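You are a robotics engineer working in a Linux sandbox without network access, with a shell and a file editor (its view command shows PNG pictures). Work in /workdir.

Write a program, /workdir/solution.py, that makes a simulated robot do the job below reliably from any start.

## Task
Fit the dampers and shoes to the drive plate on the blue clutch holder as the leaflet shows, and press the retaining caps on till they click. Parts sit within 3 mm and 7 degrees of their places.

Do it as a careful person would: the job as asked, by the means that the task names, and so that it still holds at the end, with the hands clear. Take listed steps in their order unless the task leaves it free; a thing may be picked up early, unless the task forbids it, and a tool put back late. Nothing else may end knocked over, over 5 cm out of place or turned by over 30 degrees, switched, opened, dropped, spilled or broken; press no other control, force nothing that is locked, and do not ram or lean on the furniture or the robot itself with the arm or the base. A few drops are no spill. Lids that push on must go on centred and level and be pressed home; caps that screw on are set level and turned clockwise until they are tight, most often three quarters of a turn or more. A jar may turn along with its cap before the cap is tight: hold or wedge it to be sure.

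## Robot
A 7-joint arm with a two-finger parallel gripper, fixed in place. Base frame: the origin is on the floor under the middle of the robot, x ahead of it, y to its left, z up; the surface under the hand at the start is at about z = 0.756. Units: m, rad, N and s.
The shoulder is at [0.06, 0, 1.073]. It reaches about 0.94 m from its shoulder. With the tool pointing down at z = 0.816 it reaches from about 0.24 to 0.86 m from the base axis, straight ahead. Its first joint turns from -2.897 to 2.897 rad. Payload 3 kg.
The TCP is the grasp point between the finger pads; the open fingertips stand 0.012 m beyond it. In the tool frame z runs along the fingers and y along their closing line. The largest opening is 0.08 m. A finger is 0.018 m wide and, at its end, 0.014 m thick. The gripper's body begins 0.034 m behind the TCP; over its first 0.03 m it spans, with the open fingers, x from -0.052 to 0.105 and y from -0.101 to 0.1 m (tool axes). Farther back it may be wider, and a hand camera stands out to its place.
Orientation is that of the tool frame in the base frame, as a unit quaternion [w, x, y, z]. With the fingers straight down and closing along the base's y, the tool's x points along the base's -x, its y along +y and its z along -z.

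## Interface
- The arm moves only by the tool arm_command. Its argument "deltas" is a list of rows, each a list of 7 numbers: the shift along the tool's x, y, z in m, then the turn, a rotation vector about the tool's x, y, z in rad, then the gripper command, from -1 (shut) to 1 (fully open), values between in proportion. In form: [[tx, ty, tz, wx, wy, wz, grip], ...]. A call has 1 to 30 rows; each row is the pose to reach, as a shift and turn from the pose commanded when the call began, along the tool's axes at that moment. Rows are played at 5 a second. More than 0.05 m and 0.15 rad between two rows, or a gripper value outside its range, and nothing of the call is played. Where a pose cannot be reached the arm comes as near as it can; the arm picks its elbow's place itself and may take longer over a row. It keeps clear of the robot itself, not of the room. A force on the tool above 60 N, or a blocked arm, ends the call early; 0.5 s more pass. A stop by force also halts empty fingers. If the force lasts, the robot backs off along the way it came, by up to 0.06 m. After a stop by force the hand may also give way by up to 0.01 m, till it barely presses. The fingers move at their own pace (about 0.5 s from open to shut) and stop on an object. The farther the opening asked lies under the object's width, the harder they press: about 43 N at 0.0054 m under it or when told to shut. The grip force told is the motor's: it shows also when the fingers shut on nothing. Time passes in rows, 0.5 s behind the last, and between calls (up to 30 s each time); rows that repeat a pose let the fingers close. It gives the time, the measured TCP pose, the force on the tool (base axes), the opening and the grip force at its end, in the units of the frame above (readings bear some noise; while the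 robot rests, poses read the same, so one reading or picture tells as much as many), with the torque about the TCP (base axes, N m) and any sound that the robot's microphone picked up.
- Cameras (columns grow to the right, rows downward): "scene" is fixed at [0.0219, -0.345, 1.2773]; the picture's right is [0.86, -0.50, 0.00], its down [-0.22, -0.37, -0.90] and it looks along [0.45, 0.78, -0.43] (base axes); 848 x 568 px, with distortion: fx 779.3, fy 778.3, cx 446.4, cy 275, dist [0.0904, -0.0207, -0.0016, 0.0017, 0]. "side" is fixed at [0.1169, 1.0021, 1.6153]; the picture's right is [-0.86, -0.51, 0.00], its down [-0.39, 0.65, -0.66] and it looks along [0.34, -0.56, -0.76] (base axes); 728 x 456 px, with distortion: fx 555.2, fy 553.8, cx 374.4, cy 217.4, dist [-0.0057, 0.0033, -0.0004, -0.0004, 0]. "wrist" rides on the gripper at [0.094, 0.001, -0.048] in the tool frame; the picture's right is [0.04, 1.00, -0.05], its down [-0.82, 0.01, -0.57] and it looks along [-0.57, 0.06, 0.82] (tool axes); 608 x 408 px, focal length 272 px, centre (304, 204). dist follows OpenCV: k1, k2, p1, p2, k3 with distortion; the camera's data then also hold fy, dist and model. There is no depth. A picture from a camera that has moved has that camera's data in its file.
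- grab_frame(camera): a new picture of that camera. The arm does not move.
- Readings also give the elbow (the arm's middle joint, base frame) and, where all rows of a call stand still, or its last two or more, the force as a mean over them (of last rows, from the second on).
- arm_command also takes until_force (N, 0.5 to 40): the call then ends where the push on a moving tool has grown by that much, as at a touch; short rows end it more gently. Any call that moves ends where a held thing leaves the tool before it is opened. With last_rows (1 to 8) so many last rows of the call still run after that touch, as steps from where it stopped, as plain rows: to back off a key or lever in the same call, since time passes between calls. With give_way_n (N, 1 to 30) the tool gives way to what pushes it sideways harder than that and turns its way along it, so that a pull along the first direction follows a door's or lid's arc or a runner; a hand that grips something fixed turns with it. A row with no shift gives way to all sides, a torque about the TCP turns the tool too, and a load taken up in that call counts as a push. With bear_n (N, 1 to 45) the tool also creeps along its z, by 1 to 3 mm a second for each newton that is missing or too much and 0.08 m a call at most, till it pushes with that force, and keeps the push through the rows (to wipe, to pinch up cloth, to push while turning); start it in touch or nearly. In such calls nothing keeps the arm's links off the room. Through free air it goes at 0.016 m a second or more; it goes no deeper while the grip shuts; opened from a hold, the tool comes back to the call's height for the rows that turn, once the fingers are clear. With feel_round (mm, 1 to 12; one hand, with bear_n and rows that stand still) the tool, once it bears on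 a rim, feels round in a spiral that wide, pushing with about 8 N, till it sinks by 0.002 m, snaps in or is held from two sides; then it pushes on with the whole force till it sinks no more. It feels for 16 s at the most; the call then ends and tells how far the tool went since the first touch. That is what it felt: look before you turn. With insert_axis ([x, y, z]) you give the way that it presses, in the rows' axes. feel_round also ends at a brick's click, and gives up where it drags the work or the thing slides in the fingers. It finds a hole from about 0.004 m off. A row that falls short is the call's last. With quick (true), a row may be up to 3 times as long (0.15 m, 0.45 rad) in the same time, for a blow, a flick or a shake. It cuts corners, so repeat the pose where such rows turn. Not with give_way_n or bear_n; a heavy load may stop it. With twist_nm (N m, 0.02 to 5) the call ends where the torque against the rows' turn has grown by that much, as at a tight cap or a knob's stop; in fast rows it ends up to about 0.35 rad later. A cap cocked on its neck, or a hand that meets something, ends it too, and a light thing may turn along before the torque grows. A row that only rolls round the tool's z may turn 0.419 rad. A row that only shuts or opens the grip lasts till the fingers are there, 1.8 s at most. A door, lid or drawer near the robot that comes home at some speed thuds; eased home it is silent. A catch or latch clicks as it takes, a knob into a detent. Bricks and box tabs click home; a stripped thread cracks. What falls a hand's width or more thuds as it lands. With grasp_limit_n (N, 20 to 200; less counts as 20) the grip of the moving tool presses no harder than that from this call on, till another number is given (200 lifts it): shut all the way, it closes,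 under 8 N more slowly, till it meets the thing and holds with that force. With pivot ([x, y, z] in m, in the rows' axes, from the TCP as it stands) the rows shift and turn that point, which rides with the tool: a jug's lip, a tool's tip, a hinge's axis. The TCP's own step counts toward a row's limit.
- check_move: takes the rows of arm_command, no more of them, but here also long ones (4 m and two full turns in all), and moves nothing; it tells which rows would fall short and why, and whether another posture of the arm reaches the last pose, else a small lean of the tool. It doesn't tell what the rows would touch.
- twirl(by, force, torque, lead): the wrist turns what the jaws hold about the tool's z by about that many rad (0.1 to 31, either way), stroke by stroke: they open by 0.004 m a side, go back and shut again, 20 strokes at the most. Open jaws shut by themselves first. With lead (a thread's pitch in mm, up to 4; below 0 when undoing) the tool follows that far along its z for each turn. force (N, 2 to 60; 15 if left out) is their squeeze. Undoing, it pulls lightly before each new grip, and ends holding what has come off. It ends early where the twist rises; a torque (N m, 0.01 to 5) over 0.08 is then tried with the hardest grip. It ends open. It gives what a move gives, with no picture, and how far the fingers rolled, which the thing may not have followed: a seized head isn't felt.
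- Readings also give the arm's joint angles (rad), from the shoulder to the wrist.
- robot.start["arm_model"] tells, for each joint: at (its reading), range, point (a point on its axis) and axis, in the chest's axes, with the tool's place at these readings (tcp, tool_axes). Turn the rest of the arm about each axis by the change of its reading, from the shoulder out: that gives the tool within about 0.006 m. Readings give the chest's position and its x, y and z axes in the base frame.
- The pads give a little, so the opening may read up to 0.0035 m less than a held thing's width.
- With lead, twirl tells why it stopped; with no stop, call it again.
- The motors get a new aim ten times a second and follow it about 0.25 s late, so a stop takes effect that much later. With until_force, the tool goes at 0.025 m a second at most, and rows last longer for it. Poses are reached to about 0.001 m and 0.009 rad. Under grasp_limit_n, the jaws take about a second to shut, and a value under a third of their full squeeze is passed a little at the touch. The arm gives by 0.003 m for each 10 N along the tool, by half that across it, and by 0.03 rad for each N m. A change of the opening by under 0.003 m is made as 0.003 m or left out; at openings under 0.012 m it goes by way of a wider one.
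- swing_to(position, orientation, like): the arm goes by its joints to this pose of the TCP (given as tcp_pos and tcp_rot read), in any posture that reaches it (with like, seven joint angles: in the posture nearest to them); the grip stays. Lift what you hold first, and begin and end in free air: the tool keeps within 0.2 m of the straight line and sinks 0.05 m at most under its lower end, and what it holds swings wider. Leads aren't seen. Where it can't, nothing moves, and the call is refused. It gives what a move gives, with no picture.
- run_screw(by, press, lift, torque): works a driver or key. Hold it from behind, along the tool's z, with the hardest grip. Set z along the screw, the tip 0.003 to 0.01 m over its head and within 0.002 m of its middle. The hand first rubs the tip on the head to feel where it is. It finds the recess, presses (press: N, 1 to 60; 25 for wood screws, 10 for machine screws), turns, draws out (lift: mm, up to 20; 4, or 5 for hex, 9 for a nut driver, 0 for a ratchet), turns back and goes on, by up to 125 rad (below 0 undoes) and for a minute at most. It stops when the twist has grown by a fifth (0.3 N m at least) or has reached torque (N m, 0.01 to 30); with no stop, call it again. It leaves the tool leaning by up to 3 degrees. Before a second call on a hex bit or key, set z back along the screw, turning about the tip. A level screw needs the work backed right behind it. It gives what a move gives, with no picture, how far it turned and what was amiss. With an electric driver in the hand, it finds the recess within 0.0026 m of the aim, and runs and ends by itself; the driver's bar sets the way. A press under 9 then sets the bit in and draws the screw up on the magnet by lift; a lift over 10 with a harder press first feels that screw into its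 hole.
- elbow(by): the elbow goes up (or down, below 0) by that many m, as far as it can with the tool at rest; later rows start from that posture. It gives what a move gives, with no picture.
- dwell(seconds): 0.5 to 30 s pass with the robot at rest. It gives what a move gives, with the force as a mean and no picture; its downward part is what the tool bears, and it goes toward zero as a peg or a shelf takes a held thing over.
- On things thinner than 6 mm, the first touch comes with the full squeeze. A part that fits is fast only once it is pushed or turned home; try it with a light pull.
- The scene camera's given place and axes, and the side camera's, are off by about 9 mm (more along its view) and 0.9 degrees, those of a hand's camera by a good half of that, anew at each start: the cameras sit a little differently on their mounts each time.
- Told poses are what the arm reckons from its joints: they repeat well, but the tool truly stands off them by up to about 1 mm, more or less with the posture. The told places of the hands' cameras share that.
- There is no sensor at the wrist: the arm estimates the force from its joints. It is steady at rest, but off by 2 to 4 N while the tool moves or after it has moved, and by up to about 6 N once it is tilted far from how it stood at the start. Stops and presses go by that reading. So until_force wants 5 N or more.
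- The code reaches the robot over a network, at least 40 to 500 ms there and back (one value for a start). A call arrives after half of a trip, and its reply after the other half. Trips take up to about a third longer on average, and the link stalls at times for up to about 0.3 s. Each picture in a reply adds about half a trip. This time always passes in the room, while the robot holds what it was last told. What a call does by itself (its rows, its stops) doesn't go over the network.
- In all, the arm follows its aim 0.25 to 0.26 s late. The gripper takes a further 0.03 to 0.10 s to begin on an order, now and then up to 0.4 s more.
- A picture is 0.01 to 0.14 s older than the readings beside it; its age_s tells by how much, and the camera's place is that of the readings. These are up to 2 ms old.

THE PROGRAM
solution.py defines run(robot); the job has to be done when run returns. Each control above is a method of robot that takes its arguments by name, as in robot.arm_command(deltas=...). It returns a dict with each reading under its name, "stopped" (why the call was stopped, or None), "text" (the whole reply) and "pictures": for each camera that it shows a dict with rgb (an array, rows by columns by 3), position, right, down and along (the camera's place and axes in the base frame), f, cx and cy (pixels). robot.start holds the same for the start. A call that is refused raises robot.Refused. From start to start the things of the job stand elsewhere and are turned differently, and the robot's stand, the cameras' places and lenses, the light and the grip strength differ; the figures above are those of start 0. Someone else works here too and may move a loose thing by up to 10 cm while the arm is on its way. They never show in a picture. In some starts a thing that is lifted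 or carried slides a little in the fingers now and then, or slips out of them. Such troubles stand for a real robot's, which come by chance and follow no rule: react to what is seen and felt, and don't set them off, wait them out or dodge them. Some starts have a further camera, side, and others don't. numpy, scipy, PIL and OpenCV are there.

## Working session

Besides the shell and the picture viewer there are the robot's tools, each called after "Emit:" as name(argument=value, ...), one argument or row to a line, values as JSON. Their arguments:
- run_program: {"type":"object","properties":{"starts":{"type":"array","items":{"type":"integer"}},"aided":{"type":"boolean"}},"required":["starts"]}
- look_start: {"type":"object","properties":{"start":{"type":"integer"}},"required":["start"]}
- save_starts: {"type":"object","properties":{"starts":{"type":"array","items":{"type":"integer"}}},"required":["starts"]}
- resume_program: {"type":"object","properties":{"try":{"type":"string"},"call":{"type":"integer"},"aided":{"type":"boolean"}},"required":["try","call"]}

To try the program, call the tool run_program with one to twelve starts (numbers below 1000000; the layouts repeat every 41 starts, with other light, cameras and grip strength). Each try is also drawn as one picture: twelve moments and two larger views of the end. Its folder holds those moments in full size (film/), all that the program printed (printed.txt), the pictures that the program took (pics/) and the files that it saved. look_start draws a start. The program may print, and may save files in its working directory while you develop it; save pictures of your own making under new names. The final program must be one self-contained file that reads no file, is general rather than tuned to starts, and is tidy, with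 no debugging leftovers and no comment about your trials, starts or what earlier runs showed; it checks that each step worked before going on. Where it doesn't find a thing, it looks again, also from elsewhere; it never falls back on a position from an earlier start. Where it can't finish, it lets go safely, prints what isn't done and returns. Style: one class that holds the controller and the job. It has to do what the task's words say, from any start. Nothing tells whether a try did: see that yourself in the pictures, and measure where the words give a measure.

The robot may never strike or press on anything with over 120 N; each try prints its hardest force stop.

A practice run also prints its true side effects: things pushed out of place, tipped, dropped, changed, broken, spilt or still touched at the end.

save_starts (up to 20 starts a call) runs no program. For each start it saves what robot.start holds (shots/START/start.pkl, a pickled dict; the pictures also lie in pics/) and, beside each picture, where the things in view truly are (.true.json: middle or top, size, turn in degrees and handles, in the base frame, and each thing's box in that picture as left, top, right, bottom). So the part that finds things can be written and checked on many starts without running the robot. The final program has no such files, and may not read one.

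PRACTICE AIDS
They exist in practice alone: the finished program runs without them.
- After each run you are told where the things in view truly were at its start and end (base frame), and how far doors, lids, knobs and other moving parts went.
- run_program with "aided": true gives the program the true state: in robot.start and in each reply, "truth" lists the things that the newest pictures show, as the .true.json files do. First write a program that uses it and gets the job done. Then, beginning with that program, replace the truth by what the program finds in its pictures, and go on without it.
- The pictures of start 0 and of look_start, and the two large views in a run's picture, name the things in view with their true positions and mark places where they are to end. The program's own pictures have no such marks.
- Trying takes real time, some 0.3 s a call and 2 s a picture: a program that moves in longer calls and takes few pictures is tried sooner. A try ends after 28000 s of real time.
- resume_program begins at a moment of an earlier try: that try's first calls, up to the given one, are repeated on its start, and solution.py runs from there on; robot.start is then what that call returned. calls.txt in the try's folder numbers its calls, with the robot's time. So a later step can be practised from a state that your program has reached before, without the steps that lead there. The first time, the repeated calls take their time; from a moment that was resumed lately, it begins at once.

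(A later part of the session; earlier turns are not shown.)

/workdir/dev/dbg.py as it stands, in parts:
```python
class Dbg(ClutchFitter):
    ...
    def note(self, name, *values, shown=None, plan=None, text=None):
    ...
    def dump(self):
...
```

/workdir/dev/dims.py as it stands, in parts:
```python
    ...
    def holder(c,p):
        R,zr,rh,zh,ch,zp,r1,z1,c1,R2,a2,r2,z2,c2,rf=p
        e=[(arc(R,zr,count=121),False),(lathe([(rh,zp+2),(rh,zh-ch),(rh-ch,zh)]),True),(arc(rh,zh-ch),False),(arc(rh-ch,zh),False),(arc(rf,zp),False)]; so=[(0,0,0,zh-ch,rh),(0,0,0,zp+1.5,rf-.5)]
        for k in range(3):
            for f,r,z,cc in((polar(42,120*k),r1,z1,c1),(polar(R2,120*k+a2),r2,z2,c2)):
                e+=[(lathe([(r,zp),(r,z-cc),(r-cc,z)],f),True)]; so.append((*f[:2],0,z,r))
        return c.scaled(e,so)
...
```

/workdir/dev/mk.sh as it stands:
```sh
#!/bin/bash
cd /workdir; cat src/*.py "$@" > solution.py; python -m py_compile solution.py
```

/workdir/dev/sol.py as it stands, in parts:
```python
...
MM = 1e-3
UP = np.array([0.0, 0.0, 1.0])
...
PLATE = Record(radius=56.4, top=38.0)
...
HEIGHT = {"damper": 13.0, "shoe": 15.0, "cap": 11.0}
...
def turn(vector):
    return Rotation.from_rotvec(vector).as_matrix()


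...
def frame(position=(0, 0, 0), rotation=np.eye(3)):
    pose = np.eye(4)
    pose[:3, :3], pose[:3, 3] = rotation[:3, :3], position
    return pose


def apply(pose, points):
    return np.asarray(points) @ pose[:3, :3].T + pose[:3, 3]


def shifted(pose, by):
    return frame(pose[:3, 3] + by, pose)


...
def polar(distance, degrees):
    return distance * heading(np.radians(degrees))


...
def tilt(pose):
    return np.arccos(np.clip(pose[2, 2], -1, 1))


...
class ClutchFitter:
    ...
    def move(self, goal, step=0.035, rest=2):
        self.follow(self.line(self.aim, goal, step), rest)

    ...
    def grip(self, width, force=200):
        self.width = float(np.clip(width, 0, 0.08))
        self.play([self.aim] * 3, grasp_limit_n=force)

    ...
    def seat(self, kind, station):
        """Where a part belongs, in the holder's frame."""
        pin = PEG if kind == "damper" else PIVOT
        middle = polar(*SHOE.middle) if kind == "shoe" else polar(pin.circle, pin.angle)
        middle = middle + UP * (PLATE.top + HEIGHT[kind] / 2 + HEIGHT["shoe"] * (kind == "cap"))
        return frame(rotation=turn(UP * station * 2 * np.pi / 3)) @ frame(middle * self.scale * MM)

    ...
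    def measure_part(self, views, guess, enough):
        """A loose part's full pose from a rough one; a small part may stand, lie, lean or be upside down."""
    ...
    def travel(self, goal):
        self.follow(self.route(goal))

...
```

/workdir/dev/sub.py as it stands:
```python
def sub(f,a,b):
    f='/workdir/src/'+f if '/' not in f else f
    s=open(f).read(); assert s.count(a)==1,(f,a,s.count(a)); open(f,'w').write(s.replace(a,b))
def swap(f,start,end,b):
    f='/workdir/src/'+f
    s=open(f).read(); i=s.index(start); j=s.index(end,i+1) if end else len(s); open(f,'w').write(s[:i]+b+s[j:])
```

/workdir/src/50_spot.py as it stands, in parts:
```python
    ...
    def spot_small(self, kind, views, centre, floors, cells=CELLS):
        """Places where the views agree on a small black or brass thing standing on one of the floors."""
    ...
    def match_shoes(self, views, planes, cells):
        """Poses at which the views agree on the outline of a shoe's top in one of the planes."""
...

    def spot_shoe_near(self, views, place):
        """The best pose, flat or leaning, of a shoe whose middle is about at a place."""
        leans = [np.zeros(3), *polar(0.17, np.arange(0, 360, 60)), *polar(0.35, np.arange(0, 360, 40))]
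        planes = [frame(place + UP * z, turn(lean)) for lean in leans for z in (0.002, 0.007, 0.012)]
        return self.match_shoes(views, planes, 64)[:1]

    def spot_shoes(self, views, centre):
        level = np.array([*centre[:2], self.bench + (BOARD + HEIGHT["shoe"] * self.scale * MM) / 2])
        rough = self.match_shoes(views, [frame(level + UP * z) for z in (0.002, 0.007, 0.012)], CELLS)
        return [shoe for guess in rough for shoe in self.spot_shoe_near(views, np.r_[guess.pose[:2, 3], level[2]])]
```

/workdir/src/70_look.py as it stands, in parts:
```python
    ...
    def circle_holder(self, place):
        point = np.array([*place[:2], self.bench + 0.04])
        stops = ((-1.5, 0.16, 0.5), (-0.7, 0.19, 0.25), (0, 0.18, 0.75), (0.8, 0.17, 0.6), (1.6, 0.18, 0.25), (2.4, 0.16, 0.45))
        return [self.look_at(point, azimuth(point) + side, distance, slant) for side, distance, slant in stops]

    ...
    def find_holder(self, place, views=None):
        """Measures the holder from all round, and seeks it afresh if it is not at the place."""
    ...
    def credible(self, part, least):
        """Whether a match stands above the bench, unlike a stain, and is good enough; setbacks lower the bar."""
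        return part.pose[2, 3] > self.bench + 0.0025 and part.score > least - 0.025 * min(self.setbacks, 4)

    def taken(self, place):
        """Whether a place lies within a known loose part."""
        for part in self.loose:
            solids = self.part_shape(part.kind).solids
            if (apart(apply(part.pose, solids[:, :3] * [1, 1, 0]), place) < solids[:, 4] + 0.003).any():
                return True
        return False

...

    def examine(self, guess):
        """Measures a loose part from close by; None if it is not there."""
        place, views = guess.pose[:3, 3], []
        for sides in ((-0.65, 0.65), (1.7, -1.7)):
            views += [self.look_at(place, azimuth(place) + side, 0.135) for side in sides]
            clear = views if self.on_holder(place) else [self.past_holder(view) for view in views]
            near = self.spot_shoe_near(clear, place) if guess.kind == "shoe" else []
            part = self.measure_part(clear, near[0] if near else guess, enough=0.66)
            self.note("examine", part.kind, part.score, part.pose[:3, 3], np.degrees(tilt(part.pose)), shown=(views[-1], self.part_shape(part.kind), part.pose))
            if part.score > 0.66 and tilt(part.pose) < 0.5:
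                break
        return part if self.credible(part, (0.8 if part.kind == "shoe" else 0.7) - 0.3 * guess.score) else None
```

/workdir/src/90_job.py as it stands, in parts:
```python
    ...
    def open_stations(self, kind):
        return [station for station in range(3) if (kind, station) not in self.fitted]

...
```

```bash
cd /workdir && cat src/90_job.py dev/dbg.py
```

```text
    # ------------------------------------------------------------------ handling parts

    def open_stations(self, kind):
        return [station for station in range(3) if (kind, station) not in self.fitted]

    def strike_off(self, part):
        self.loose = [other for other in self.loose if other is not part]

    def next_part(self, kind):
        """Measures the likeliest loose part of a kind; surveys the bench anew if the list fails."""
        for surveyed in (False, True):
            if surveyed:
                self.look_over_bench()
            likeliest = sorted((part for part in self.loose if part.kind == kind), key=BY_SCORE, reverse=True)
            for part in sorted(likeliest[:len(self.open_stations(kind)) + 2 * surveyed], key=attrgetter("tries")):
                part.tries += 1
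                seen = self.examine(part)
                if seen is not None:
                    part.pose = seen.pose
                    return part
                self.strike_off(part)
        raise RuntimeError(f"no loose {kind} is to be seen")

    def pick(self, part):
        shape, obstacles = self.part_shape(part.kind), self.obstacles(without=part)
        foot = apply(part.pose, self.surface(shape))[:, 2].min()
        options = self.shoe_grasps(part) if part.kind == "shoe" else self.small_grasps(part)
        grasp = self.choose(options, obstacles[obstacles[:, 2] > foot + 0.004], limit=7 + 5 * self.setbacks)
        self.note("grasp", grasp.cost, grasp.total, np.degrees(self.station_of_arm(grasp.pose)[3:]), grasp.ready)
        self.width = grasp.width
        self.travel(shifted(grasp.pose, 0.03 * grasp.away))
        view = self.snap() if self.on_holder(part.pose[:3, 3]) else self.past_holder(self.snap())
        seen = self.fit([view], shape, part.pose, [0.002, 0.002, 0, 0, 0, 0, 0])
        self.note("hover", seen.score, (seen.pose[:3, 3] - part.pose[:3, 3]) / MM, shown=(view, shape, seen.pose))
        if seen.score < 0.3 and len(self.visible_edges(view, shape, part.pose)[0]) > 25:
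            raise RuntimeError(f"the {part.kind} is no longer where it was")
        goal = (seen.pose @ inv(part.pose) @ grasp.pose)[:3, 3]
        for short in (0.005, 0):
            if not self.lower(goal + short * grasp.away - self.pose[:3, 3], 7):
                self.note("touch", (self.pose[:3, 3] - goal) / MM, self.force)
                if (self.pose[:3, 3] - goal) @ grasp.away > grasp.spare:
                    self.remember_block()
                    raise RuntimeError(f"something is in the way to the {part.kind}")
                self.move(shifted(self.aim, 0.001 * UP))
                break
        self.grip(0, 20 if part.kind == "damper" else 200)
        self.note("grip", self.opening / MM, (grasp.width - grasp.gap) / MM, (self.pose[:3, 3] - goal) / MM)
        if not -0.0055 < self.opening - (grasp.width - grasp.gap) < 0.0035:
            self.grip(grasp.width)
            raise RuntimeError(f"the fingers missed the {part.kind}")
        self.strike_off(part)
        self.held = Record(kind=part.kind, grip=inv(self.pose) @ seen.pose, ready=grasp.ready, opening=self.opening, tries=0)
        self.move(shifted(self.aim, 0.012 * grasp.away), 0.004, 0)
        self.move(shifted(self.aim, 0.025 * UP), 0.012)

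    def remember_block(self):
        tips = box([0], (-self.width / 2 - 0.007, self.width / 2 + 0.007), [FINGERTIP])
        self.scenery = np.vstack([self.scenery, self.with_room(apply(self.pose, tips), 0.003)])

    def holding(self):
        """Whether the part is still between the fingers; if it fell, the bench has to be surveyed anew."""
        if self.held is not None and self.opening < self.held.opening - 0.005:
            self.held, self.loose = None, []
        return self.held is not None

    def measure_held(self, view):
        """Finds how the part sits between the fingers; one that sits badly is no longer ready to be fitted."""
        if not self.holding():
            raise RuntimeError("the part slipped out of the fingers")
        held, axes = self.held, view.tool[:3, :3]
        shape = self.part_shape(held.kind)
        if held.kind == "shoe":
            starts = [self.slide([view], shape, view.tool @ frame(rotation=turn([0, pitch, 0])) @ held.grip, (4, 1, 4), axes)
                      for pitch in (-0.2, -0.1, 0, 0.1, 0.2)] + [view.tool @ held.grip]
            spread = [0.002, 0.002, 0.002, 0.05, 0.05, 0.05, 0]
        else:
            view = Record(**{**vars(view), "free": np.ones_like(view.free)})
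            squash = min(1, self.opening / (2 * RADIUS["damper"] * self.scale * MM)) if held.kind == "damper" else 1
            shape.edges = [(line * [1, squash, 1], body) for line, body in shape.edges]
            starts = [self.slide([view], shape, view.tool @ frame(held.grip[2, 3] * UP, DOWNWARD), (0, 2, 6), axes)]
            spread = [0, 0.002, 0.002, 0, 0, 0, 0]
        result = max((self.fit([view], shape, start, spread, axes=axes) for start in starts), key=BY_SCORE)
        self.note("held", result.score, (inv(view.tool) @ result.pose)[:3, 3] / MM, np.degrees(rotvec(inv(view.tool) @ result.pose @ inv(held.grip))) * (held.kind == "shoe"), self.opening / MM, shown=(view, shape, result.pose))
        if result.score > 0.4:
            held.grip = inv(view.tool) @ result.pose
        depth = HEIGHT[held.kind] / 2 * self.scale * MM - apply(inv(held.grip), FINGERTIP * UP)[2]
        held.ready &= result.score > 0.4 and depth > 0.0035

    def release(self, by):
        """Opens the fingers a little, draws them up, and shuts them to feel that the part has stayed behind."""
        self.grip(self.opening + by)
        self.move(shifted(self.aim, 0.016 * UP), 0.004, 0)
        self.move(shifted(self.aim, 0.024 * UP), 0.012)
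        self.grip(0, 20)
        self.note("released", self.opening / MM)
        if self.opening > 0.005:
            self.held.ready = False
            raise RuntimeError(f"the {self.held.kind} clung to a finger")
        self.held = None

    def set_down(self):
        """Puts the held part on bare bench, as upright as the hand's pitch allows, to take it anew."""
        held, options = self.held, []
        points = apply(held.grip, self.surface(self.part_shape(held.kind)))
        lowest = np.vstack([points, box((-0.009, 0.009), [0], [FINGERTIP])])
        best = self.righting_pitch(held.kind, held.grip[:3, 2])[0]
        for spot, side, eased in itertools.product(self.free_spots, np.arange(-1.8, 3.5, 0.45), (0, 0.1)):
            rotation = hand(azimuth(spot) + side, best - np.clip(best, -eased, eased))
            place = spot - rotation @ held.grip[:3, 3]
            place[2] = self.bench - (lowest @ rotation[2]).min() + 0.001
            cost = 2 * apart(spot, self.pose[:3, 3]) + 20 * max(abs(apart(spot) - 0.57) - 0.13, 0) + 0.2 * abs(side)
            if apart(spot, self.holder[:3, 3]) > 0.14:
                options.append(Record(pose=frame(place, rotation), cost=cost + 20 * eased, width=self.opening + 0.03))
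        chosen = self.choose(options, self.obstacles(room=0.003))
        self.note("set down", chosen.cost, chosen.total, chosen.pose[:3, 3], np.degrees(self.station_of_arm(chosen.pose)[3:]))
        self.travel(shifted(chosen.pose, 0.035 * UP))
        if not self.lower(-0.035 * UP, 6):
            self.note("touch", (self.pose[:3, 3] - chosen.pose[:3, 3]) / MM, self.force)
            self.move(shifted(self.aim, 0.001 * UP))
        pose = self.pose @ held.grip
        pose[2, 3] = self.bench + 0.007
        self.release(0.007)
        self.loose.append(Record(kind=held.kind, pose=pose, score=1, tries=0))

    def plan_fitting(self):
        """The open station and the tool's pose at which the held part is seated there."""
        held, options = self.held, []
        solids = self.holder_shape(self.fitted).solids
        for station in self.open_stations(held.kind):
            seat = self.seat(held.kind, station)
            others = solids[apart(solids[:, :3], seat[:3, 3]) > 0.012]
            for spin in [0] if held.kind == "shoe" else np.radians(np.arange(0, 360, 15)):
                local = seat @ frame(rotation=turn(spin * UP)) @ inv(held.grip)
                hidden = self.hidden(arc(0.005, 0, seat[:3, 3]), apply(local, self.mount[:3, 3]), others).mean()
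                pose = self.holder @ local
                options.append(Record(pose=shifted(pose, 0.03 * UP * (held.kind == "shoe")), station=station,
                                      seat=local @ held.grip, width=self.opening + 0.008,
                                      cost=0.3 * abs(self.station_of_arm(pose)[3]) + hidden * (held.kind != "shoe")))
        obstacles = self.obstacles()
        return self.choose(options, obstacles[obstacles[:, 2] > (self.holder @ seat)[2, 3] + 0.007])

    def sight(self, plan):
        """The tool's pose that seats the held part, from one picture of the part and its pin."""
        kind, view = self.held.kind, self.snap()
        self.measure_held(view)
        view = self.past_held(view)
        if not self.track_holder(view):
            self.rise()
            self.find_holder(self.holder[:3, 3])
            raise RuntimeError("the holder was not where it had been")
        if not self.held.ready:
            raise RuntimeError(f"the {kind} sits badly between the fingers")
        pin = self.fit([view], self.pin_shape(kind, plan.station), self.holder, [0.0007, 0.0007, 0, 0, 0, 0, 0], FINE[1:])
        self.note("pin", pin.score, view.tool[:3, :3].T @ (pin.pose[:3, 3] - self.holder[:3, 3]) / MM, shown=(view, self.pin_shape(kind, plan.station), pin.pose))
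        return pin.pose @ plan.seat @ inv(self.held.grip)

    def wiggle(self, pivot=None):
        """Under a light push, moves the held part in a small spiral, or swings it about a pivot."""
        way = []
        for share in np.linspace(0, 1, 24, endpoint=False):
            shift = polar(0.0022 * min(1, 0.3 + share), 1080 * share)
            step = frame(shift) if pivot is None else pivot @ frame(rotation=turn(20 * shift[0] * UP)) @ inv(pivot)
            way.append(step @ self.aim)
        self.play([shifted(pose, -0.003 * UP) for pose in [*way, self.aim]])
        self.note("wiggled", self.force)

    def slide_on(self, goal, ledge, pivot):
        """Lines the part up above its pin and works it down as long as it gives.

        True if it gets to its seat, or a shoe as far as the hub lets the inner finger go.
        """
        self.move(frame(self.aim[:3, 3], goal))
        for height in (0.004, 0.0025, 0.0015):
            self.move(shifted(self.aim, goal[:3, 3] + (ledge + height) * UP - self.pose[:3, 3]))
        shoe, height = self.held.kind == "shoe", np.inf
        lowest = max(goal[2, 3], self.holder[2, 3] + shoe * (HUB.top * self.scale * MM - 0.005))
        while self.holding():
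            self.lower((lowest - self.pose[2, 3]) * UP, 7, 0.002)
            self.note("lowered", (self.pose[:3, 3] - goal[:3, 3]) / MM, ledge / MM, self.force)
            before, height = height, self.pose[2, 3]
            if height < lowest + 0.0032 or height > before - 0.001:
                return height < lowest + 0.0032
            self.wiggle(pivot if shoe and height - goal[2, 3] < (HEIGHT["damper"] + 2) * self.scale * MM else None)
        raise RuntimeError("the part slipped out of the fingers")

    def thread(self, plan):
        """Brings the held part down over its pin, and a shoe also over its damper."""
        kind = self.held.kind
        ledge = ((PEG if kind == "damper" else PIVOT).top + HEIGHT[kind] / 2) * self.scale * MM - plan.seat[2, 3]
        self.travel(shifted(self.holder @ plan.seat @ inv(self.held.grip), 0.045 * UP))
        goal = self.sight(plan)
        for nudge in [0 * UP, 0 * UP, *polar(0.0015, np.arange(0, 720, 144))]:
            self.move(shifted(goal, (ledge + 0.012) * UP), 0.006)
            goal = self.sight(plan)
            if self.slide_on(shifted(goal, nudge), ledge, self.holder @ self.seat("cap", plan.station)):
                return
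        self.held.ready = False
        raise RuntimeError(f"the {kind} does not go onto its pin")

    def fit_held(self):
        """Carries the held part to the holder, seats it and checks it."""
        kind = self.held.kind
        self.measure_held(self.snap())
        plan = self.plan_fitting()
        self.thread(plan)
        if kind == "cap":
            self.press(48, until_click=True)
        self.release(0.003 if kind == "shoe" else 0.008)
        self.fitted.append((kind, plan.station))
        self.make_sure(kind, plan.station)
        self.setbacks = 0

    def press(self, force, until_click=False):
        """Bears down in steps, yielding to side forces, and eases off again."""
        start, idle = self.aim, self.force
        for _ in range(int(force / 3) + 4):
            if until_click and self.clicked or self.force[2] > force:
                break
            side = (self.force - idle) * [1, 1, 0]
            if not self.play([shifted(self.aim, 0.0001 * side - 0.0016 * UP)] * 2):
                break
        self.note("pressed", self.clicked, self.force, (self.pose[:3, 3] - start[:3, 3]) / MM, (self.aim[:3, 3] - start[:3, 3]) / MM)
        self.move(frame([*start[:2, 3], self.pose[2, 3]], start), 0.004)

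    def height_over_seat(self, kind, station):
        """How far a part on its pin stands above its seat; None if it is not on the pin."""
        shape, seat = self.part_shape(kind), self.seat(kind, station)
        for side in (None, 0, 1.0, -1.0):
            place = apply(self.holder, seat[:3, 3] * [0.5, 0.5, 1])
            view = self.snap() if side is None else self.look_at(place, azimuth(place) + side, 0.135, 0.65)
            if not self.track_holder(view):
                self.find_holder(self.holder[:3, 3])
                continue
            start = self.slide([view], shape, shifted(self.holder @ seat, 0.008 * UP), (0, 0, 9))
            result = self.fit([view], shape, start, [0.0001, 0.0001, 0.002, 0, 0, 0.01, 0])
            bare = 0.5 if kind == "shoe" else self.agreement([view], self.pin_shape(kind, station), self.holder)[0]
            self.note("seated", kind, result.score, bare, (result.pose[:3, 3] - (self.holder @ seat)[:3, 3]) / MM, shown=(view, shape, result.pose))
            if result.score > max(0.3, bare):
                return result.pose[2, 3] - (self.holder @ seat)[2, 3]
        return None

    def make_sure(self, kind, station):
        """Checks that a part is home, and pushes it down with the fingertips if it is not."""
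        for _ in range(3):
            height = self.height_over_seat(kind, station)
            if height is None:
                self.fitted.remove((kind, station))
                raise RuntimeError(f"the {kind} did not stay on its pin")
            if self.clicked if kind == "cap" else height < 0.002:
                return
            self.tamp(kind, station, height)

    def tamp(self, kind, station, height):
        pin = self.seat("cap" if kind == "shoe" else kind, station)[:3, 3]
        top = self.seat(kind, station)[2, 3] + HEIGHT[kind] / 2 * self.scale * MM
        place = apply(self.holder, [*pin[:2], top + FINGERTIP])
        width = 0.012 if kind == "shoe" else 0
        options = [Record(pose=frame(place, hand(azimuth(place) + side)), cost=abs(side) / 3, width=width)
                   for side in np.arange(-1.5, 1.6, 0.25)]
        obstacles = self.obstacles()
        obstacles = obstacles[(apart(obstacles[:, :3], place) > 0.009) & (obstacles[:, 2] > place[2] - FINGERTIP + 0.001)]
        pose = self.choose(options, obstacles).pose
        self.grip(width)
        self.travel(shifted(pose, (height + 0.025) * UP))
        self.lower(-(height + 0.025) * UP, 6)
        self.press(50 if kind == "cap" else 15, until_click=kind == "cap")
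        self.move(shifted(self.aim, 0.035 * UP), 0.01)

    def rise(self):
        self.move(shifted(self.aim, max(0.0, self.bench + 0.115 - self.aim[2, 3]) * UP), 0.01)

    def fit_next(self, kind):
        """Fits one part, or moves it to where it can be taken better."""
        self.clicked = False
        if not self.holding():
            self.pick(self.next_part(kind))
        self.held.tries += 1
        if self.held.ready and self.held.tries <= 3:
            self.fit_held()
        else:
            self.set_down()

    def attempt(self, step, *arguments):
        """Runs a step; False, with the hand raised, after a setback."""
        try:
            step(*arguments)
            return True
        except (RuntimeError, self.robot.Refused) as setback:
            print(f"Setback: {setback}.")
            self.note("SETBACK", setback)
            self.setbacks += 1
            if step != self.rise:
                self.attempt(self.rise)
            return False

    def withdraw(self):
        """Puts down what is still held and takes the hand well clear of the work."""
        for _ in range(3):
            if self.holding():
                self.attempt(self.set_down)
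        self.attempt(self.rise)
        bearing = azimuth(self.aim[:3, 3])
        self.travel(frame([*(SHOULDER + 0.4 * heading(bearing))[:2], self.bench + 0.3], hand(bearing)))

    def run(self):
        if any(self.attempt(self.take_stock) for _ in range(3)):
            for kind in KINDS:
                for _ in range(16):
                    if self.open_stations(kind):
                        self.attempt(self.fit_next, kind)
                if self.open_stations(kind):
                    break
        self.attempt(self.withdraw)
        missing = [f"{len(self.open_stations(kind))} {kind}(s)" for kind in KINDS if self.open_stations(kind)]
        print(f"Not done: {', '.join(missing)} not fitted." if missing else "All dampers, shoes and caps are fitted.")


class Dbg(ClutchFitter):
    lines = []; tiles = []; checks = set()

    states = []; truth = []

    def snap(self):
        r = self.robot.grab_frame(camera="wrist"); self.truth = r.get('truth', [])
        import copy
        self.states.append(copy.deepcopy({k: getattr(self, k) for k in 'mount fix bench scale holder fitted loose held opening width aim pose'.split()}) | dict(truth=self.truth, time=self.reply['time_s']))
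        return self.make_view(r["pictures"]["wrist"])

    def read(self, reply):
        super().read(reply)
        s = reply.get('stopped') or ''
        if 'left the tool' in s: self.note('SLIP', self.held.kind if self.held else None, 'from holder %.0f height %.0f' % (apart(self.pose[:3, 3], self.holder[:3, 3]) / MM, (self.pose[2, 3] - self.bench) / MM))
        elif s and s.split(':')[-1][:14] not in self.checks or '60' in s:
            import traceback
            self.checks.add(s.split(':')[-1][:14]); self.note('STOP', '>'.join(f.name for f in traceback.extract_stack()[-6:-2]), s)

    def run(self):
        super().run()
        if len(self.fitted) == 9 and getattr(self, 'after', False):
            self.look_over_bench()
            for p in self.loose:
                self.note('FALSE', p.kind, p.score, p.pose[:3, 3]); self.attempt(self.examine, p)
            self.attempt(self.withdraw)

    def note(self, name, *values, shown=None, plan=None, text=None):
        np.set_printoptions(precision=3, suppress=True, linewidth=200)
        if text is not None:
            self.lines.append('   chk ' + text.replace('\n', ' ')[:200]) if text[:25] not in self.checks or 'short' in text else None
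            self.checks.add(text[:25]); return
        f = lambda v: '%.2f' % v if isinstance(v, float) else str(np.round(v, 3 if abs(v).max() < 1 and v[-1] > .7 else 1)) if isinstance(v, np.ndarray) else str(v)
        self.lines.append('%d %s ' % (self.reply['time_s'], name) + ' '.join(map(f, values)))
        if name in ('held', 'examine') and self.truth:
            v, _, pose = shown; t = min([t for t in self.truth if 'centre' in t], key=lambda t: norm(t['centre'] - pose[:3, 3]))
            e = t['centre'] - apply(pose, [-.0026, -.0025, 0] if 'shoe' in t['name'] else [0, 0, 0])
            self.lines[-1] += ' T%s %s' % (np.round((v.tool[:3, :3].T @ e if name == 'held' else e) / MM, 1), t.get('tilt'))
        if shown: self.lines[-1] += ' #%d' % (len(self.states) - 1)
        open('notes.txt', 'w').write('\n'.join(self.lines) + '\n')
        u8 = lambda rgb: np.ascontiguousarray((255 * (np.nan_to_num(rgb).clip(0, 255) / 255) ** .7).astype(np.uint8)[..., ::-1])
        if shown:
            v, shape, pose = shown; size = 150
            al = self.project(v, apply(pose, np.vstack([e for e, _ in shape.edges]))); lo, hi = al.min(0) - 12, al.max(0) + 12
            k = size / max(hi - lo); mid = (lo + hi) / 2; M = np.array([[-k, 0, size / 2 + k * mid[0]], [0, -k, size / 2 + k * mid[1]]])
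            im = cv2.warpAffine(u8(v.rgb), M, (size, size), flags=cv2.INTER_CUBIC); P, n = self.visible_edges(v, shape, pose)
            if len(P):
                for p in (self.project(v, apply(pose, P)) @ M[:, :2].T + M[:, 2])[::1 if k > 2 else 3]: cv2.circle(im, tuple(np.round(p).astype(int).tolist()), 0, (0, 0, 255), -1)
            cv2.putText(im, self.lines[-1][:20], (2, 12), 0, .42, (255, 0, 255)); self.tiles.append(im)
        if plan: self.plan = plan

    def dump(self):
        import pickle; pickle.dump((self.states, self.scenery, self.free_spots), open('states.pkl', 'wb'))
        t = self.tiles + [np.zeros((150, 150, 3), np.uint8)] * (-len(self.tiles) % 12)
        if t: cv2.imwrite('tiles.png', np.vstack([np.hstack(t[i:i + 12]) for i in range(0, len(t), 12)]))
        if hasattr(self, 'plan'):
            img, grid, bench = self.plan; im = np.nan_to_num(np.exp(img) - 10).clip(0, 255).astype(np.uint8)[..., ::-1].copy(); im[~bench] //= 2
            px = lambda p: tuple(np.round((p[:2] - grid[0, 0, :2]) / CELL).astype(int).tolist())
            for p in self.scenery: cv2.circle(im, px(p), 1 if p[3] > .01 else 0, (0, 0, 255) if p[3] > .01 else (255, 0, 0) if p[3] < .002 else (0, 255, 255))
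            for p in self.free_spots: cv2.circle(im, px(p), 2, (0, 160, 0))
            cv2.imwrite('plan.png', im[::-1])


def run(robot):
    c = Dbg(robot)
    try:
        c.run()
    finally:
        c.dump()
```

```bash
cd /workdir && ls runs | tail -8; d=$(ls -d runs/023_start11*); grep -n -B9 -A6 "sits badly" $d/notes.txt | cut -c1-170; echo; d=$(ls -d runs/023_start21*); grep -n -B9 -A3 "sits badly" $d/notes.txt | cut -c1-170;  echo; d=$(ls -d runs/023_start36*); grep -n -B9 -A6 "fingers missed" $d/notes.txt | cut -c1-170
```

```text
022_start27
022_start3
022_start6
022_start8
023_start11
023_start13
023_start21
023_start36
94-270 track 0.72 [ 0.1 -0.1 -0. ] 0.07 #56
95-270 seated damper 0.49 0.17 [ 0.   0.  -0.7] #56
96-279 examine shoe 0.79 [0.182 0.614 0.786] 0.53 T[ 0.2  0.4 -0.5] 0 #58
97-279 grasp 0.10 0.10 [93.3 -0.1 -0.5] True
98-283 hover 0.79 [-0.1 -0.   0. ] #59
99-288 grip 26.00 26.19 [-0.7 -0.2 -0.2]
100-291 held 0.81 [ 1.3  4.2 12.4] [0.2 0.2 0.6] 25.70 T[ 0.2 -0.6  0.4] 0 #60
101-295 held 0.80 [ 1.5  4.3 15.9] [-0.2 -0.   0.2] 25.50 T[-0.7 -0.2  0.7] 1 #61
102-295 track 0.72 [-0.2  0.2  0. ] 0.07 #61
103:295 SETBACK the shoe sits badly between the fingers
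104-297 set down 0.42 0.42 [0.509 0.465 0.793] [ 0.4 -0.1  0. ]
105-311 released 0.00
106-318 examine shoe 0.82 [0.505 0.469 0.776] 0.37 T[ 0.2  0.1 -0.1] 0 #63
107-318 grasp 0.17 0.17 [-6.6  0.1 -0.4] True
108-321 hover 0.86 [-0.1  0.1 -0. ] #64
109-326 grip 26.00 26.19 [ 0.1 -0.1  0.2]
--
119-351 track 0.71 [-1.6 -0.3  0. ] 0.16 #68
120-351 seated shoe 0.71 0.50 [-0.1 -0.   0.1] #68
121-360 examine shoe 0.81 [0.103 0.475 0.781] 15.60 T[-0.1  0.1 -0.2] 15 #70
122-360 grasp 1.11 1.11 [202.6  11.4  10.8] True
123-369 hover 0.85 [-0.1  0.   0. ] #71
124-374 grip 25.70 26.19 [-0.3  0.3  0.5]
125-377 held 0.77 [-9.5  5.6 12.5] [ 0.9 -0.4 -0.6] 25.70 T[-0.5 -0.4  0.7] 15 #72
126-391 held 0.87 [-8.7  5.9 16.8] [-0.9  4.4 -0.8] 25.30 T[-0.7 -0.6  0.6] 4 #73
127-391 track 0.73 [-0.6  0.1  0. ] -0.06 #73
128:391 SETBACK the shoe sits badly between the fingers
129-393 set down 0.48 0.48 [0.502 0.455 0.793] [ 0.5 -4.2  0. ]
130-408 released 0.00
131-415 examine shoe 0.84 [0.506 0.467 0.776] 0.66 T[ 0.6 -0.3  0.1] 0 #75
132-415 grasp 0.10 0.27 [18.  -0.2 -0.6] True
133-417 hover 0.83 [-0.2 -0.1 -0. ] #76
134-422 grip 26.00 26.19 [ 0.4 -0.5  0.3]

100-321 track 0.71 [-0.   0.1  0. ] 0.26 #53
101-321 seated shoe 0.78 0.50 [ 0.  -0.2  0.1] #53
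102-329 examine shoe 0.84 [0.214 0.553 0.779] 18.54 T[-0.4  0.3 -0.5] 18 #55
103-329 grasp 0.83 0.83 [-100.5    9.    16.3] True
104-337 hover 0.89 [-0.2 -0.1  0. ] #56
105-342 grip 28.60 28.54 [0.3 0.2 0.1]
106-344 held 0.90 [ 0.8  5.1 13.3] [ 0.9 -0.1 -0.1] 28.60 T[-0.5  0.2  0.8] 18 #57
107-354 held 0.83 [ 2.2  5.3 16.5] [-0.5 -0.5  2.7] 28.10 T[-0.9 -0.2  0.1] 1 #58
108-354 track 0.73 [ 1.2 -0.3  0. ] -0.87 #58
109:354 SETBACK the shoe sits badly between the fingers
110-356 set down 0.45 0.45 [0.332 0.447 0.79 ] [-25.1   0.6  -0. ]
111-371 released 0.00
112-377 examine shoe 0.82 [0.327 0.45  0.773] 0.56 T[-0.3 -0.  -0.5] 0 #60

14-61 list damper 0.8499503 0.81 [0.44  0.547 0.769] 0.00
15-61 list damper 0.7090907 0.16 [0.342 0.821 0.76 ] 0.00
16-61 list damper 0.6954484 0.14 [0.342 0.827 0.754] 0.00
17-61 list damper 0.47678995 0.22 [0.204 0.912 0.755] 0.00
18-61 list damper 0.43754458 0.20 [0.348 0.807 0.778] 0.00
19-91 examine damper 0.87 [0.44  0.548 0.768] 0.00 T[-0.1  0.4 -0.2] 0 #20
20-91 grasp 0.13 0.13 [51.4  0.   0. ] True
21-94 hover 0.76 [-0.2 -0.1 -0. ] #21
22-99 grip 6.30 11.90 [ 0.3 -0.3 -0.2]
23:101 SETBACK the fingers missed the damper
24-113 examine damper 0.87 [0.451 0.532 0.768] 0.00 T[ 0.8  0.4 -0.1] 0 #23
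25-113 grasp 0.15 0.15 [57.7  0.   0. ] True
26-115 hover 0.75 [-0.   0.1 -0. ] #24
27-121 grip 8.00 11.90 [-0.3 -0.2  0.2]
28-124 held 0.71 [-0.   0.2  8.2] [ 0.  0. -0.] 8.00 T[-0.7 -0.4  0.2] 2 #25
29-129 held 0.62 [-0.   0.  10.5] [ 0. -0.  0.] 7.80 T[-1.8 -0.1 -0.2] 2 #26
```

```bash
cd /workdir && grep -h "seated shoe\|pressed False" runs/023_start*/notes.txt | cut -c1-150; cat dev/r.py dev/sub.py dev/sm.py
```

```text
351 seated shoe 0.71 0.50 [-0.1 -0.   0.1] #68
448 seated shoe 0.79 0.50 [-0.1 -0.3  0.2] #80
494 seated shoe 0.82 0.50 [-0.2  0.1  0.3] #87
361 seated shoe 0.75 0.50 [ 0.1 -0.1  0.5] #63
406 seated shoe 0.78 0.50 [-0.036  0.35   0.929] #70
463 seated shoe 0.77 0.50 [-0.2 -0.2 -0.1] #77
321 seated shoe 0.78 0.50 [ 0.  -0.2  0.1] #53
414 seated shoe 0.77 0.50 [0.203 0.295 0.726] #65
479 seated shoe 0.73 0.50 [-0.3  0.   1.6] #72
298 seated shoe 0.71 0.50 [0.1 0.  0.2] #49
357 seated shoe 0.79 0.50 [-0.1 -0.1  0.1] #56
409 seated shoe 0.80 0.50 [-0.1  0.2  0.5] #63
"""replay helper: state + view of a snap of a debug run"""
from h import *
import json, pickle
def load_run(run):
    R=f'/workdir/runs/{run}/'
    S,scen,free=pickle.load(open(R+'states.pkl','rb'))
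    fs=sorted(glob.glob(R+'pics/*wrist.png'),key=lambda f:int(f.split('/')[-1].split('_')[0]))[2:]
    def at(i):
        c=object.__new__(ClutchFitter); import copy; vars(c).update(copy.deepcopy(S[i])); c.scenery,c.free_spots=scen,free; c.note=lambda *a,**k:None
        p=json.load(open(fs[i][:-3]+'json')); p['rgb']=cv2.imread(fs[i])[...,::-1]
        return c,c.make_view(p)
    at.S=S
    return at
def zoom(c,v,point,half,k,items=(),g=0.55):
    mid=c.project(v,point); size=int(2*half*k); M=np.array([[-k,0,size/2+k*mid[0]],[0,-k,size/2+k*mid[1]]])
    im=cv2.warpAffine(u8(v.rgb,g),M,(size,size),flags=cv2.INTER_CUBIC)
    for shape,pose,col in items:
        P,n=c.visible_edges(v,shape,pose)
        for p in c.project(v,apply(pose,P))@M[:,:2].T+M[:,2]: cv2.circle(im,tuple(np.round(p*16).astype(int).tolist()),24,col,-1,cv2.LINE_AA,4)
    return im
def first_map(run):
    at=load_run(run); k=next(i for i,s in enumerate(at.S) if s['holder'] is not None)
    c=at(k)[0]; c.setbacks=0; V=[at(i)[1] for i in range(k-19,k)]
    f=f'/workdir/dev/cache/cloud_{run}.pkl'
    try: c.cloud=pickle.load(open(f,'rb'))
    except FileNotFoundError: c.cloud=c.calibrate(V); pickle.dump(c.cloud,open(f,'wb'))
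    for v in V: v.pose=v.told@c.fix
    return c,V[3:13]
def show_plan(c,plan):
    img,grid,bench=plan; im=np.nan_to_num(np.exp(img)-10).clip(0,255).astype(np.uint8)[...,::-1].copy()
    px=lambda p:tuple(np.round((p[:2]-grid[0,0,:2])/CELL).astype(int).tolist())
    for p in c.scenery: cv2.circle(im,px(p),0,(0,0,255) if p[3]>.01 else (255,0,0) if p[3]<.002 else (0,255,255))
    for p in c.free_spots: cv2.circle(im,px(p),2,(0,160,0))
    return im[::-1]
def sub(f,a,b):
    f='/workdir/src/'+f if '/' not in f else f
    s=open(f).read(); assert s.count(a)==1,(f,a,s.count(a)); open(f,'w').write(s.replace(a,b))
def swap(f,start,end,b):
    f='/workdir/src/'+f
    s=open(f).read(); i=s.index(start); j=s.index(end,i+1) if end else len(s); open(f,'w').write(s[:i]+b+s[j:])
"""compact summary of debug runs: sm.py 021"""
import sys,glob,re,pickle,numpy as np
from types import SimpleNamespace
for d in sorted(glob.glob(f'/workdir/runs/{sys.argv[1]}_start*'),key=lambda d:int(d.split('start')[-1])):
    L=[l.split() for l in open(d+'/notes.txt') if l[0]!=' ']
    n=lambda w:sum(l[1]==w for l in L)
    num=lambda l:[float(x) for x in re.findall(r'-?\d+\.?\d*',' '.join(l[2:]))]
    lo=lambda w,k=0:min([num(l)[k] for l in L if l[1]==w] or [9])
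    print(d.split('/')[-1],L[-1][0]+'s','grasp',n('grasp'),'setdown',n('set'),'lowered',n('lowered'),'wig',n('wiggled'),'holder',n('holder'),'min held %.2f track %.2f seated %.2f'%(lo('held'),lo('track'),lo('seated')),'press',[(l[2][0],round(num(l)[2])) for l in L if l[1]=='pressed'])
    for l in L:
        if l[1] in('SETBACK','touch','SLIP','FALSE') and 'left' not in l or l[1]=='STOP' and 'lower' not in l[2] or l[1]=='STOP' and '60' in l: print('    ',' '.join(l)[:150])
```

```bash
cd /workdir && cat src/*.py dev/dbg.py | diff - solution.py; ls runs/023_start11; ls -la --time-style=full-iso solution.py src/*.py runs/023_start11/notes.txt runs/023_start11/calls.txt; grep -h " held " runs/023_start*/notes.txt | grep -v "0\. *-*0\. *-*0\.\]" | cut -c1-90 | head -40
```

```text
calls.txt
film
film.png
notes.txt
pics
plan.png
printed.txt
solution.py
states.pkl
tiles.png
-rw-r--r-- 1 agent agent 10429 1970-01-01 00:00:00.000000000 +0000 runs/023_start11/calls.txt
-rw-r--r-- 1 agent agent 10622 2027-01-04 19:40:07.339721836 +0000 runs/023_start11/notes.txt
-rw-r--r-- 1 agent agent 78521 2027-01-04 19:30:27.138762161 +0000 solution.py
-rw-r--r-- 1 agent agent  3660 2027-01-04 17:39:40.020296547 +0000 src/00_head.py
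-rw-r--r-- 1 agent agent   731 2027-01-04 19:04:58.710252538 +0000 src/10_init.py
-rw-r--r-- 1 agent agent  3751 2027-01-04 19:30:22.839751165 +0000 src/20_motion.py
-rw-r--r-- 1 agent agent  5656 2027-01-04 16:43:09.234286790 +0000 src/30_pictures.py
-rw-r--r-- 1 agent agent  3753 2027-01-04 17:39:40.019264626 +0000 src/40_shapes.py
-rw-r--r-- 1 agent agent  6174 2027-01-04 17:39:40.020119337 +0000 src/50_spot.py
-rw-r--r-- 1 agent agent  9490 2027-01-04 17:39:40.026630667 +0000 src/60_fit.py
-rw-r--r-- 1 agent agent 12660 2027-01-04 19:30:22.840326546 +0000 src/70_look.py
-rw-r--r-- 1 agent agent 10440 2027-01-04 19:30:22.840688206 +0000 src/80_plan.py
-rw-r--r-- 1 agent agent 17814 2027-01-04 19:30:22.841032167 +0000 src/90_job.py
291 held 0.81 [ 1.3  4.2 12.4] [0.2 0.2 0.6] 25.70 T[ 0.2 -0.6  0.4] 0 #60
295 held 0.80 [ 1.5  4.3 15.9] [-0.2 -0.   0.2] 25.50 T[-0.7 -0.2  0.7] 1 #61
329 held 0.84 [-4.   4.5  7.7] [ 0.1  0.1 -0. ] 26.00 T[-0.9  0.   0.2] 0 #65
334 held 0.82 [-4.2  4.5  7.9] [-0.3 -0.   0.2] 26.00 T[-0.  -0.5  0.8] 0 #66
336 held 0.83 [-4.1  4.5  7.8] [-0.1  0.   0.1] 26.00 T[-0.5  0.3  0.2] 0 #67
377 held 0.77 [-9.5  5.6 12.5] [ 0.9 -0.4 -0.6] 25.70 T[-0.5 -0.4  0.7] 15 #72
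391 held 0.87 [-8.7  5.9 16.8] [-0.9  4.4 -0.8] 25.30 T[-0.7 -0.6  0.6] 4 #73
425 held 0.81 [0.2 4.2 7.9] [-0.4  0.2 -0.5] 26.00 T[-0.4 -0.3  0.1] 0 #77
431 held 0.83 [0.1 4.2 8. ] [-0.3 -0.1  0.1] 26.00 T[-0.6 -0.5  0.5] 0 #78
433 held 0.83 [0.2 4.2 8. ] [ 0.1  0.1 -0.1] 26.00 T[-1.1 -0.7  1. ] 0 #79
468 held 0.82 [0.8 4.2 7.8] [ 0.   0.1 -0.2] 26.00 T[-0.7 -0.6  0.6] 0 #84
477 held 0.90 [1.  4.2 7.7] [ 0.1 -0.1 -0. ] 26.00 T[-0.9 -0.5  1.2] 0 #85
339 held 0.83 [-0.9  4.9  6.6] [ 0.6 -0.4 -0.5] 28.30 T[ 0.1 -0.9 -0.3] 0 #60
344 held 0.80 [1.9 5.2 7.2] [-0.7  0.1  3.3] 28.30 T[-0.1 -0.4  0.5] 1 #61
346 held 0.80 [2.3 5.1 7. ] [ 0.3  0.4 -0.1] 28.30 T[-0.9 -1.1  0.3] 0 #62
381 held 0.80 [5.7 5.2 7.5] [-0.4  0.2 -0.2] 28.30 T[-0.6 -1.1  0.2] 0 #67
389 held 0.84 [6.2 5.2 7. ] [-0.3 -0.1 -0.5] 28.30 T[0.1 1.  1.1] 1 #68
391 held 0.82 [6.2 5.2 7.1] [0.2 0.1 0.2] 28.30 T[-0.2  0.5  0.1] 0 #69
431 held 0.83 [-1.1 -5.   7.8] [ 0.6 -0.6 -0.4] 28.30 T[1.6 0.5 0.1] 0 #74
437 held 0.79 [-1.5 -5.1  8.8] [-0.5  0.8  2.9] 28.00 T[ 0.4 -0.   0. ] 1 #75
439 held 0.80 [-1.1 -5.1  8.5] [0.2 0.2 0. ] 28.00 T[ 0.1 -0.4  0.6] 0 #76
294 held 0.86 [0.7 5.2 6.9] [-0.1  0.1  0.1] 28.60 T[0.1 0.5 0.8] 0 #50
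305 held 0.53 [ 5.2  5.9 10.6] [1.  0.5 1.5] 28.30 T[-2.8 -0.1  2.5] 0 #51
307 held 0.84 [ 3.6  5.3 12.6] [-0.6 -0.4  2.8] 28.30 T[-1.  -0.1  0.5] 1 #52
344 held 0.90 [ 0.8  5.1 13.3] [ 0.9 -0.1 -0.1] 28.60 T[-0.5  0.2  0.8] 18 #57
354 held 0.83 [ 2.2  5.3 16.5] [-0.5 -0.5  2.7] 28.10 T[-0.9 -0.2  0.1] 1 #58
388 held 0.82 [0.1 5.2 6.9] [-0.   0.  -0.8] 28.60 T[-0.8 -0.  -0.2] 0 #62
395 held 0.80 [0.1 5.2 6.9] [-0.3 -0.1  0.1] 28.60 T[-0.3 -0.2  0.4] 0 #63
441 held 0.78 [0.4 5.1 7.6] [-0.2  0.3 -2.4] 28.90 T[-0.8  0.4  0.1] 12 #69
455 held 0.89 [0.4 5.1 7.6] [-0.  -0.1  0.1] 28.90 T[-0.7  0.8  0.2] 0 #70
276 held 0.84 [-0.9  4.3  8.4] [ 0.1 -0.1 -0.9] 25.20 T[-0.3 -0.6 -0.4] 0 #46
280 held 0.83 [-0.4  4.3  8.1] [ 0.2  0.2 -0.1] 25.20 T[-1.3 -0.5 -0.8] 0 #47
282 held 0.82 [-0.3  4.3  8. ] [ 0.1  0.1 -0.1] 25.20 T[-0.4 -1.2 -0.2] 0 #48
325 held 0.80 [-0.3  4.2  7.6] [-0.3  0.5  0.1] 25.20 T[ 1.  -1.2 -0.6] 0 #53
338 held 0.85 [ 0.8  4.2 13.1] [ 0.7  0.2 -0.3] 24.80 T[-0.4  0.3  0.6] 1 #54
340 held 0.85 [ 0.6  4.2 13.3] [-0.1 -0.2  0.2] 24.80 T[-0.8 -0.2  0.1] 1 #55
379 held 0.84 [-0.6  4.2  8.3] [-0.8 -0.2 -0.6] 25.20 T[-0.5 -0.3 -0. ] 0 #60
390 held 0.85 [-0.   4.4  7.8] [-0.5 -0.1 -0.2] 25.20 T[-0.1 -0.6  0.4] 0 #61
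393 held 0.86 [0.  4.4 7.8] [-0.1  0.  -0. ] 25.20 T[ 0.1 -0.7  0.7] 0 #62
```

```bash
cd /workdir/dev && cat > e1.py <<'EOF'
from sub import *
sub('90_job.py',"if not -0.0055 < self.opening - (grasp.width - grasp.gap) < 0.0035:",
 "give = 0.007 if part.kind == \"damper\" else 0.0055\n        if not -give < self.opening - (grasp.width - grasp.gap) < 0.0035:")
swap('50_spot.py','    def spot_shoe_near','    def spot_shoes','''    def spot_shoes_near(self, views, place, heights=(0.002, 0.007, 0.012), cells=64):
        """The poses, flat or leaning, of shoes about a place, the best first."""
        leans = [np.zeros(3), *polar(0.17, np.arange(0, 360, 60)), *polar(0.35, np.arange(0, 360, 40))]
        return self.match_shoes(views, [frame(place + UP * z, turn(lean)) for lean in leans for z in heights], cells)

''')
sub('50_spot.py',"self.spot_shoe_near(views, np.r_[guess.pose[:2, 3], level[2]])]","self.spot_shoes_near(views, np.r_[guess.pose[:2, 3], level[2]])[:1]]")
sub('70_look.py',"self.spot_shoe_near(clear, place)","self.spot_shoes_near(clear, place)")
sub('70_look.py','    def examine(self, guess):','''    def look_over_holder(self, kind):
        """Notes a part that has fallen onto the holder."""
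        views = self.circle_holder(self.holder[:3, 3])
        self.find_holder(self.holder[:3, 3], views)
        plate = apply(self.holder, PLATE.top * self.scale * MM * UP)
        if kind == "shoe":
            guesses = self.spot_shoes_near(views, plate, np.arange(0.005, 0.055, 0.005), 112)
        else:
            guesses = self.spot_small(kind, views, plate, plate[2] + np.array([0, HEIGHT["shoe"] * self.scale * MM]), 90)
        seated = [(self.holder @ self.seat(*entry))[:3, 3] for entry in self.fitted if entry[0] == kind]
        for guess in guesses:
            part = self.measure_part(views, guess, enough=0.54)
            place = part.pose[:3, 3]
            self.note("fallen", kind, guess.score, part.score, place, np.degrees(tilt(part.pose)))
            if self.credible(part, 0.4) and not self.taken(place) and all(norm(place - seat) > 0.008 for seat in seated):
                self.loose.append(part)

    def examine(self, guess):''')
swap('90_job.py','        """Measures the likeliest','            likeliest = sorted','''        """Measures the likeliest loose part of a kind; if the list fails, searches the bench and then the holder."""
        for search in (None, self.look_over_bench, lambda: self.look_over_holder(kind)):
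            surveyed = search is not None
            if surveyed:
                search()
''')
EOF
python e1.py && cat > inj.py <<'EOF'


class Inj(Dbg):
    done = set()

    def thread(self, plan):
        kind = self.held.kind
        rng = np.random.default_rng(int(abs(self.holder[0, 3]) * 1e6) + len(self.fitted))
        if kind not in self.done and len(self.open_stations(kind)) == 1:
            self.done.add(kind)
            goal = shifted(self.holder @ plan.seat @ inv(self.held.grip), (0.036 if kind != 'cap' else 0.02) * UP)
            self.travel(shifted(goal, 0.025 * UP))
            mid = (goal @ self.held.grip)[:3, 3]
            to = self.holder[:3, 3] + polar(rng.uniform(0.02, 0.035), rng.uniform(0, 360))
            self.move(shifted(self.aim, (to - mid) * [1, 1, 0]))
            self.move(shifted(self.aim, -0.025 * UP))
            self.held, self.loose = None, []
            self.grip(self.opening + 0.012)
            self.note('INJECT', kind)
            raise RuntimeError('injected drop')
        super().thread(plan)

    def attempt(self, step, *a):
        if self.setbacks > 4 and step == self.fit_next: return False
        return super().attempt(step, *a)


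def run(robot):
    c = Inj(robot)
    try:
        c.run()
    finally:
        c.dump()
EOF
./mk.sh dev/dbg.py dev/inj.py && echo ok
```

```text
ok
```

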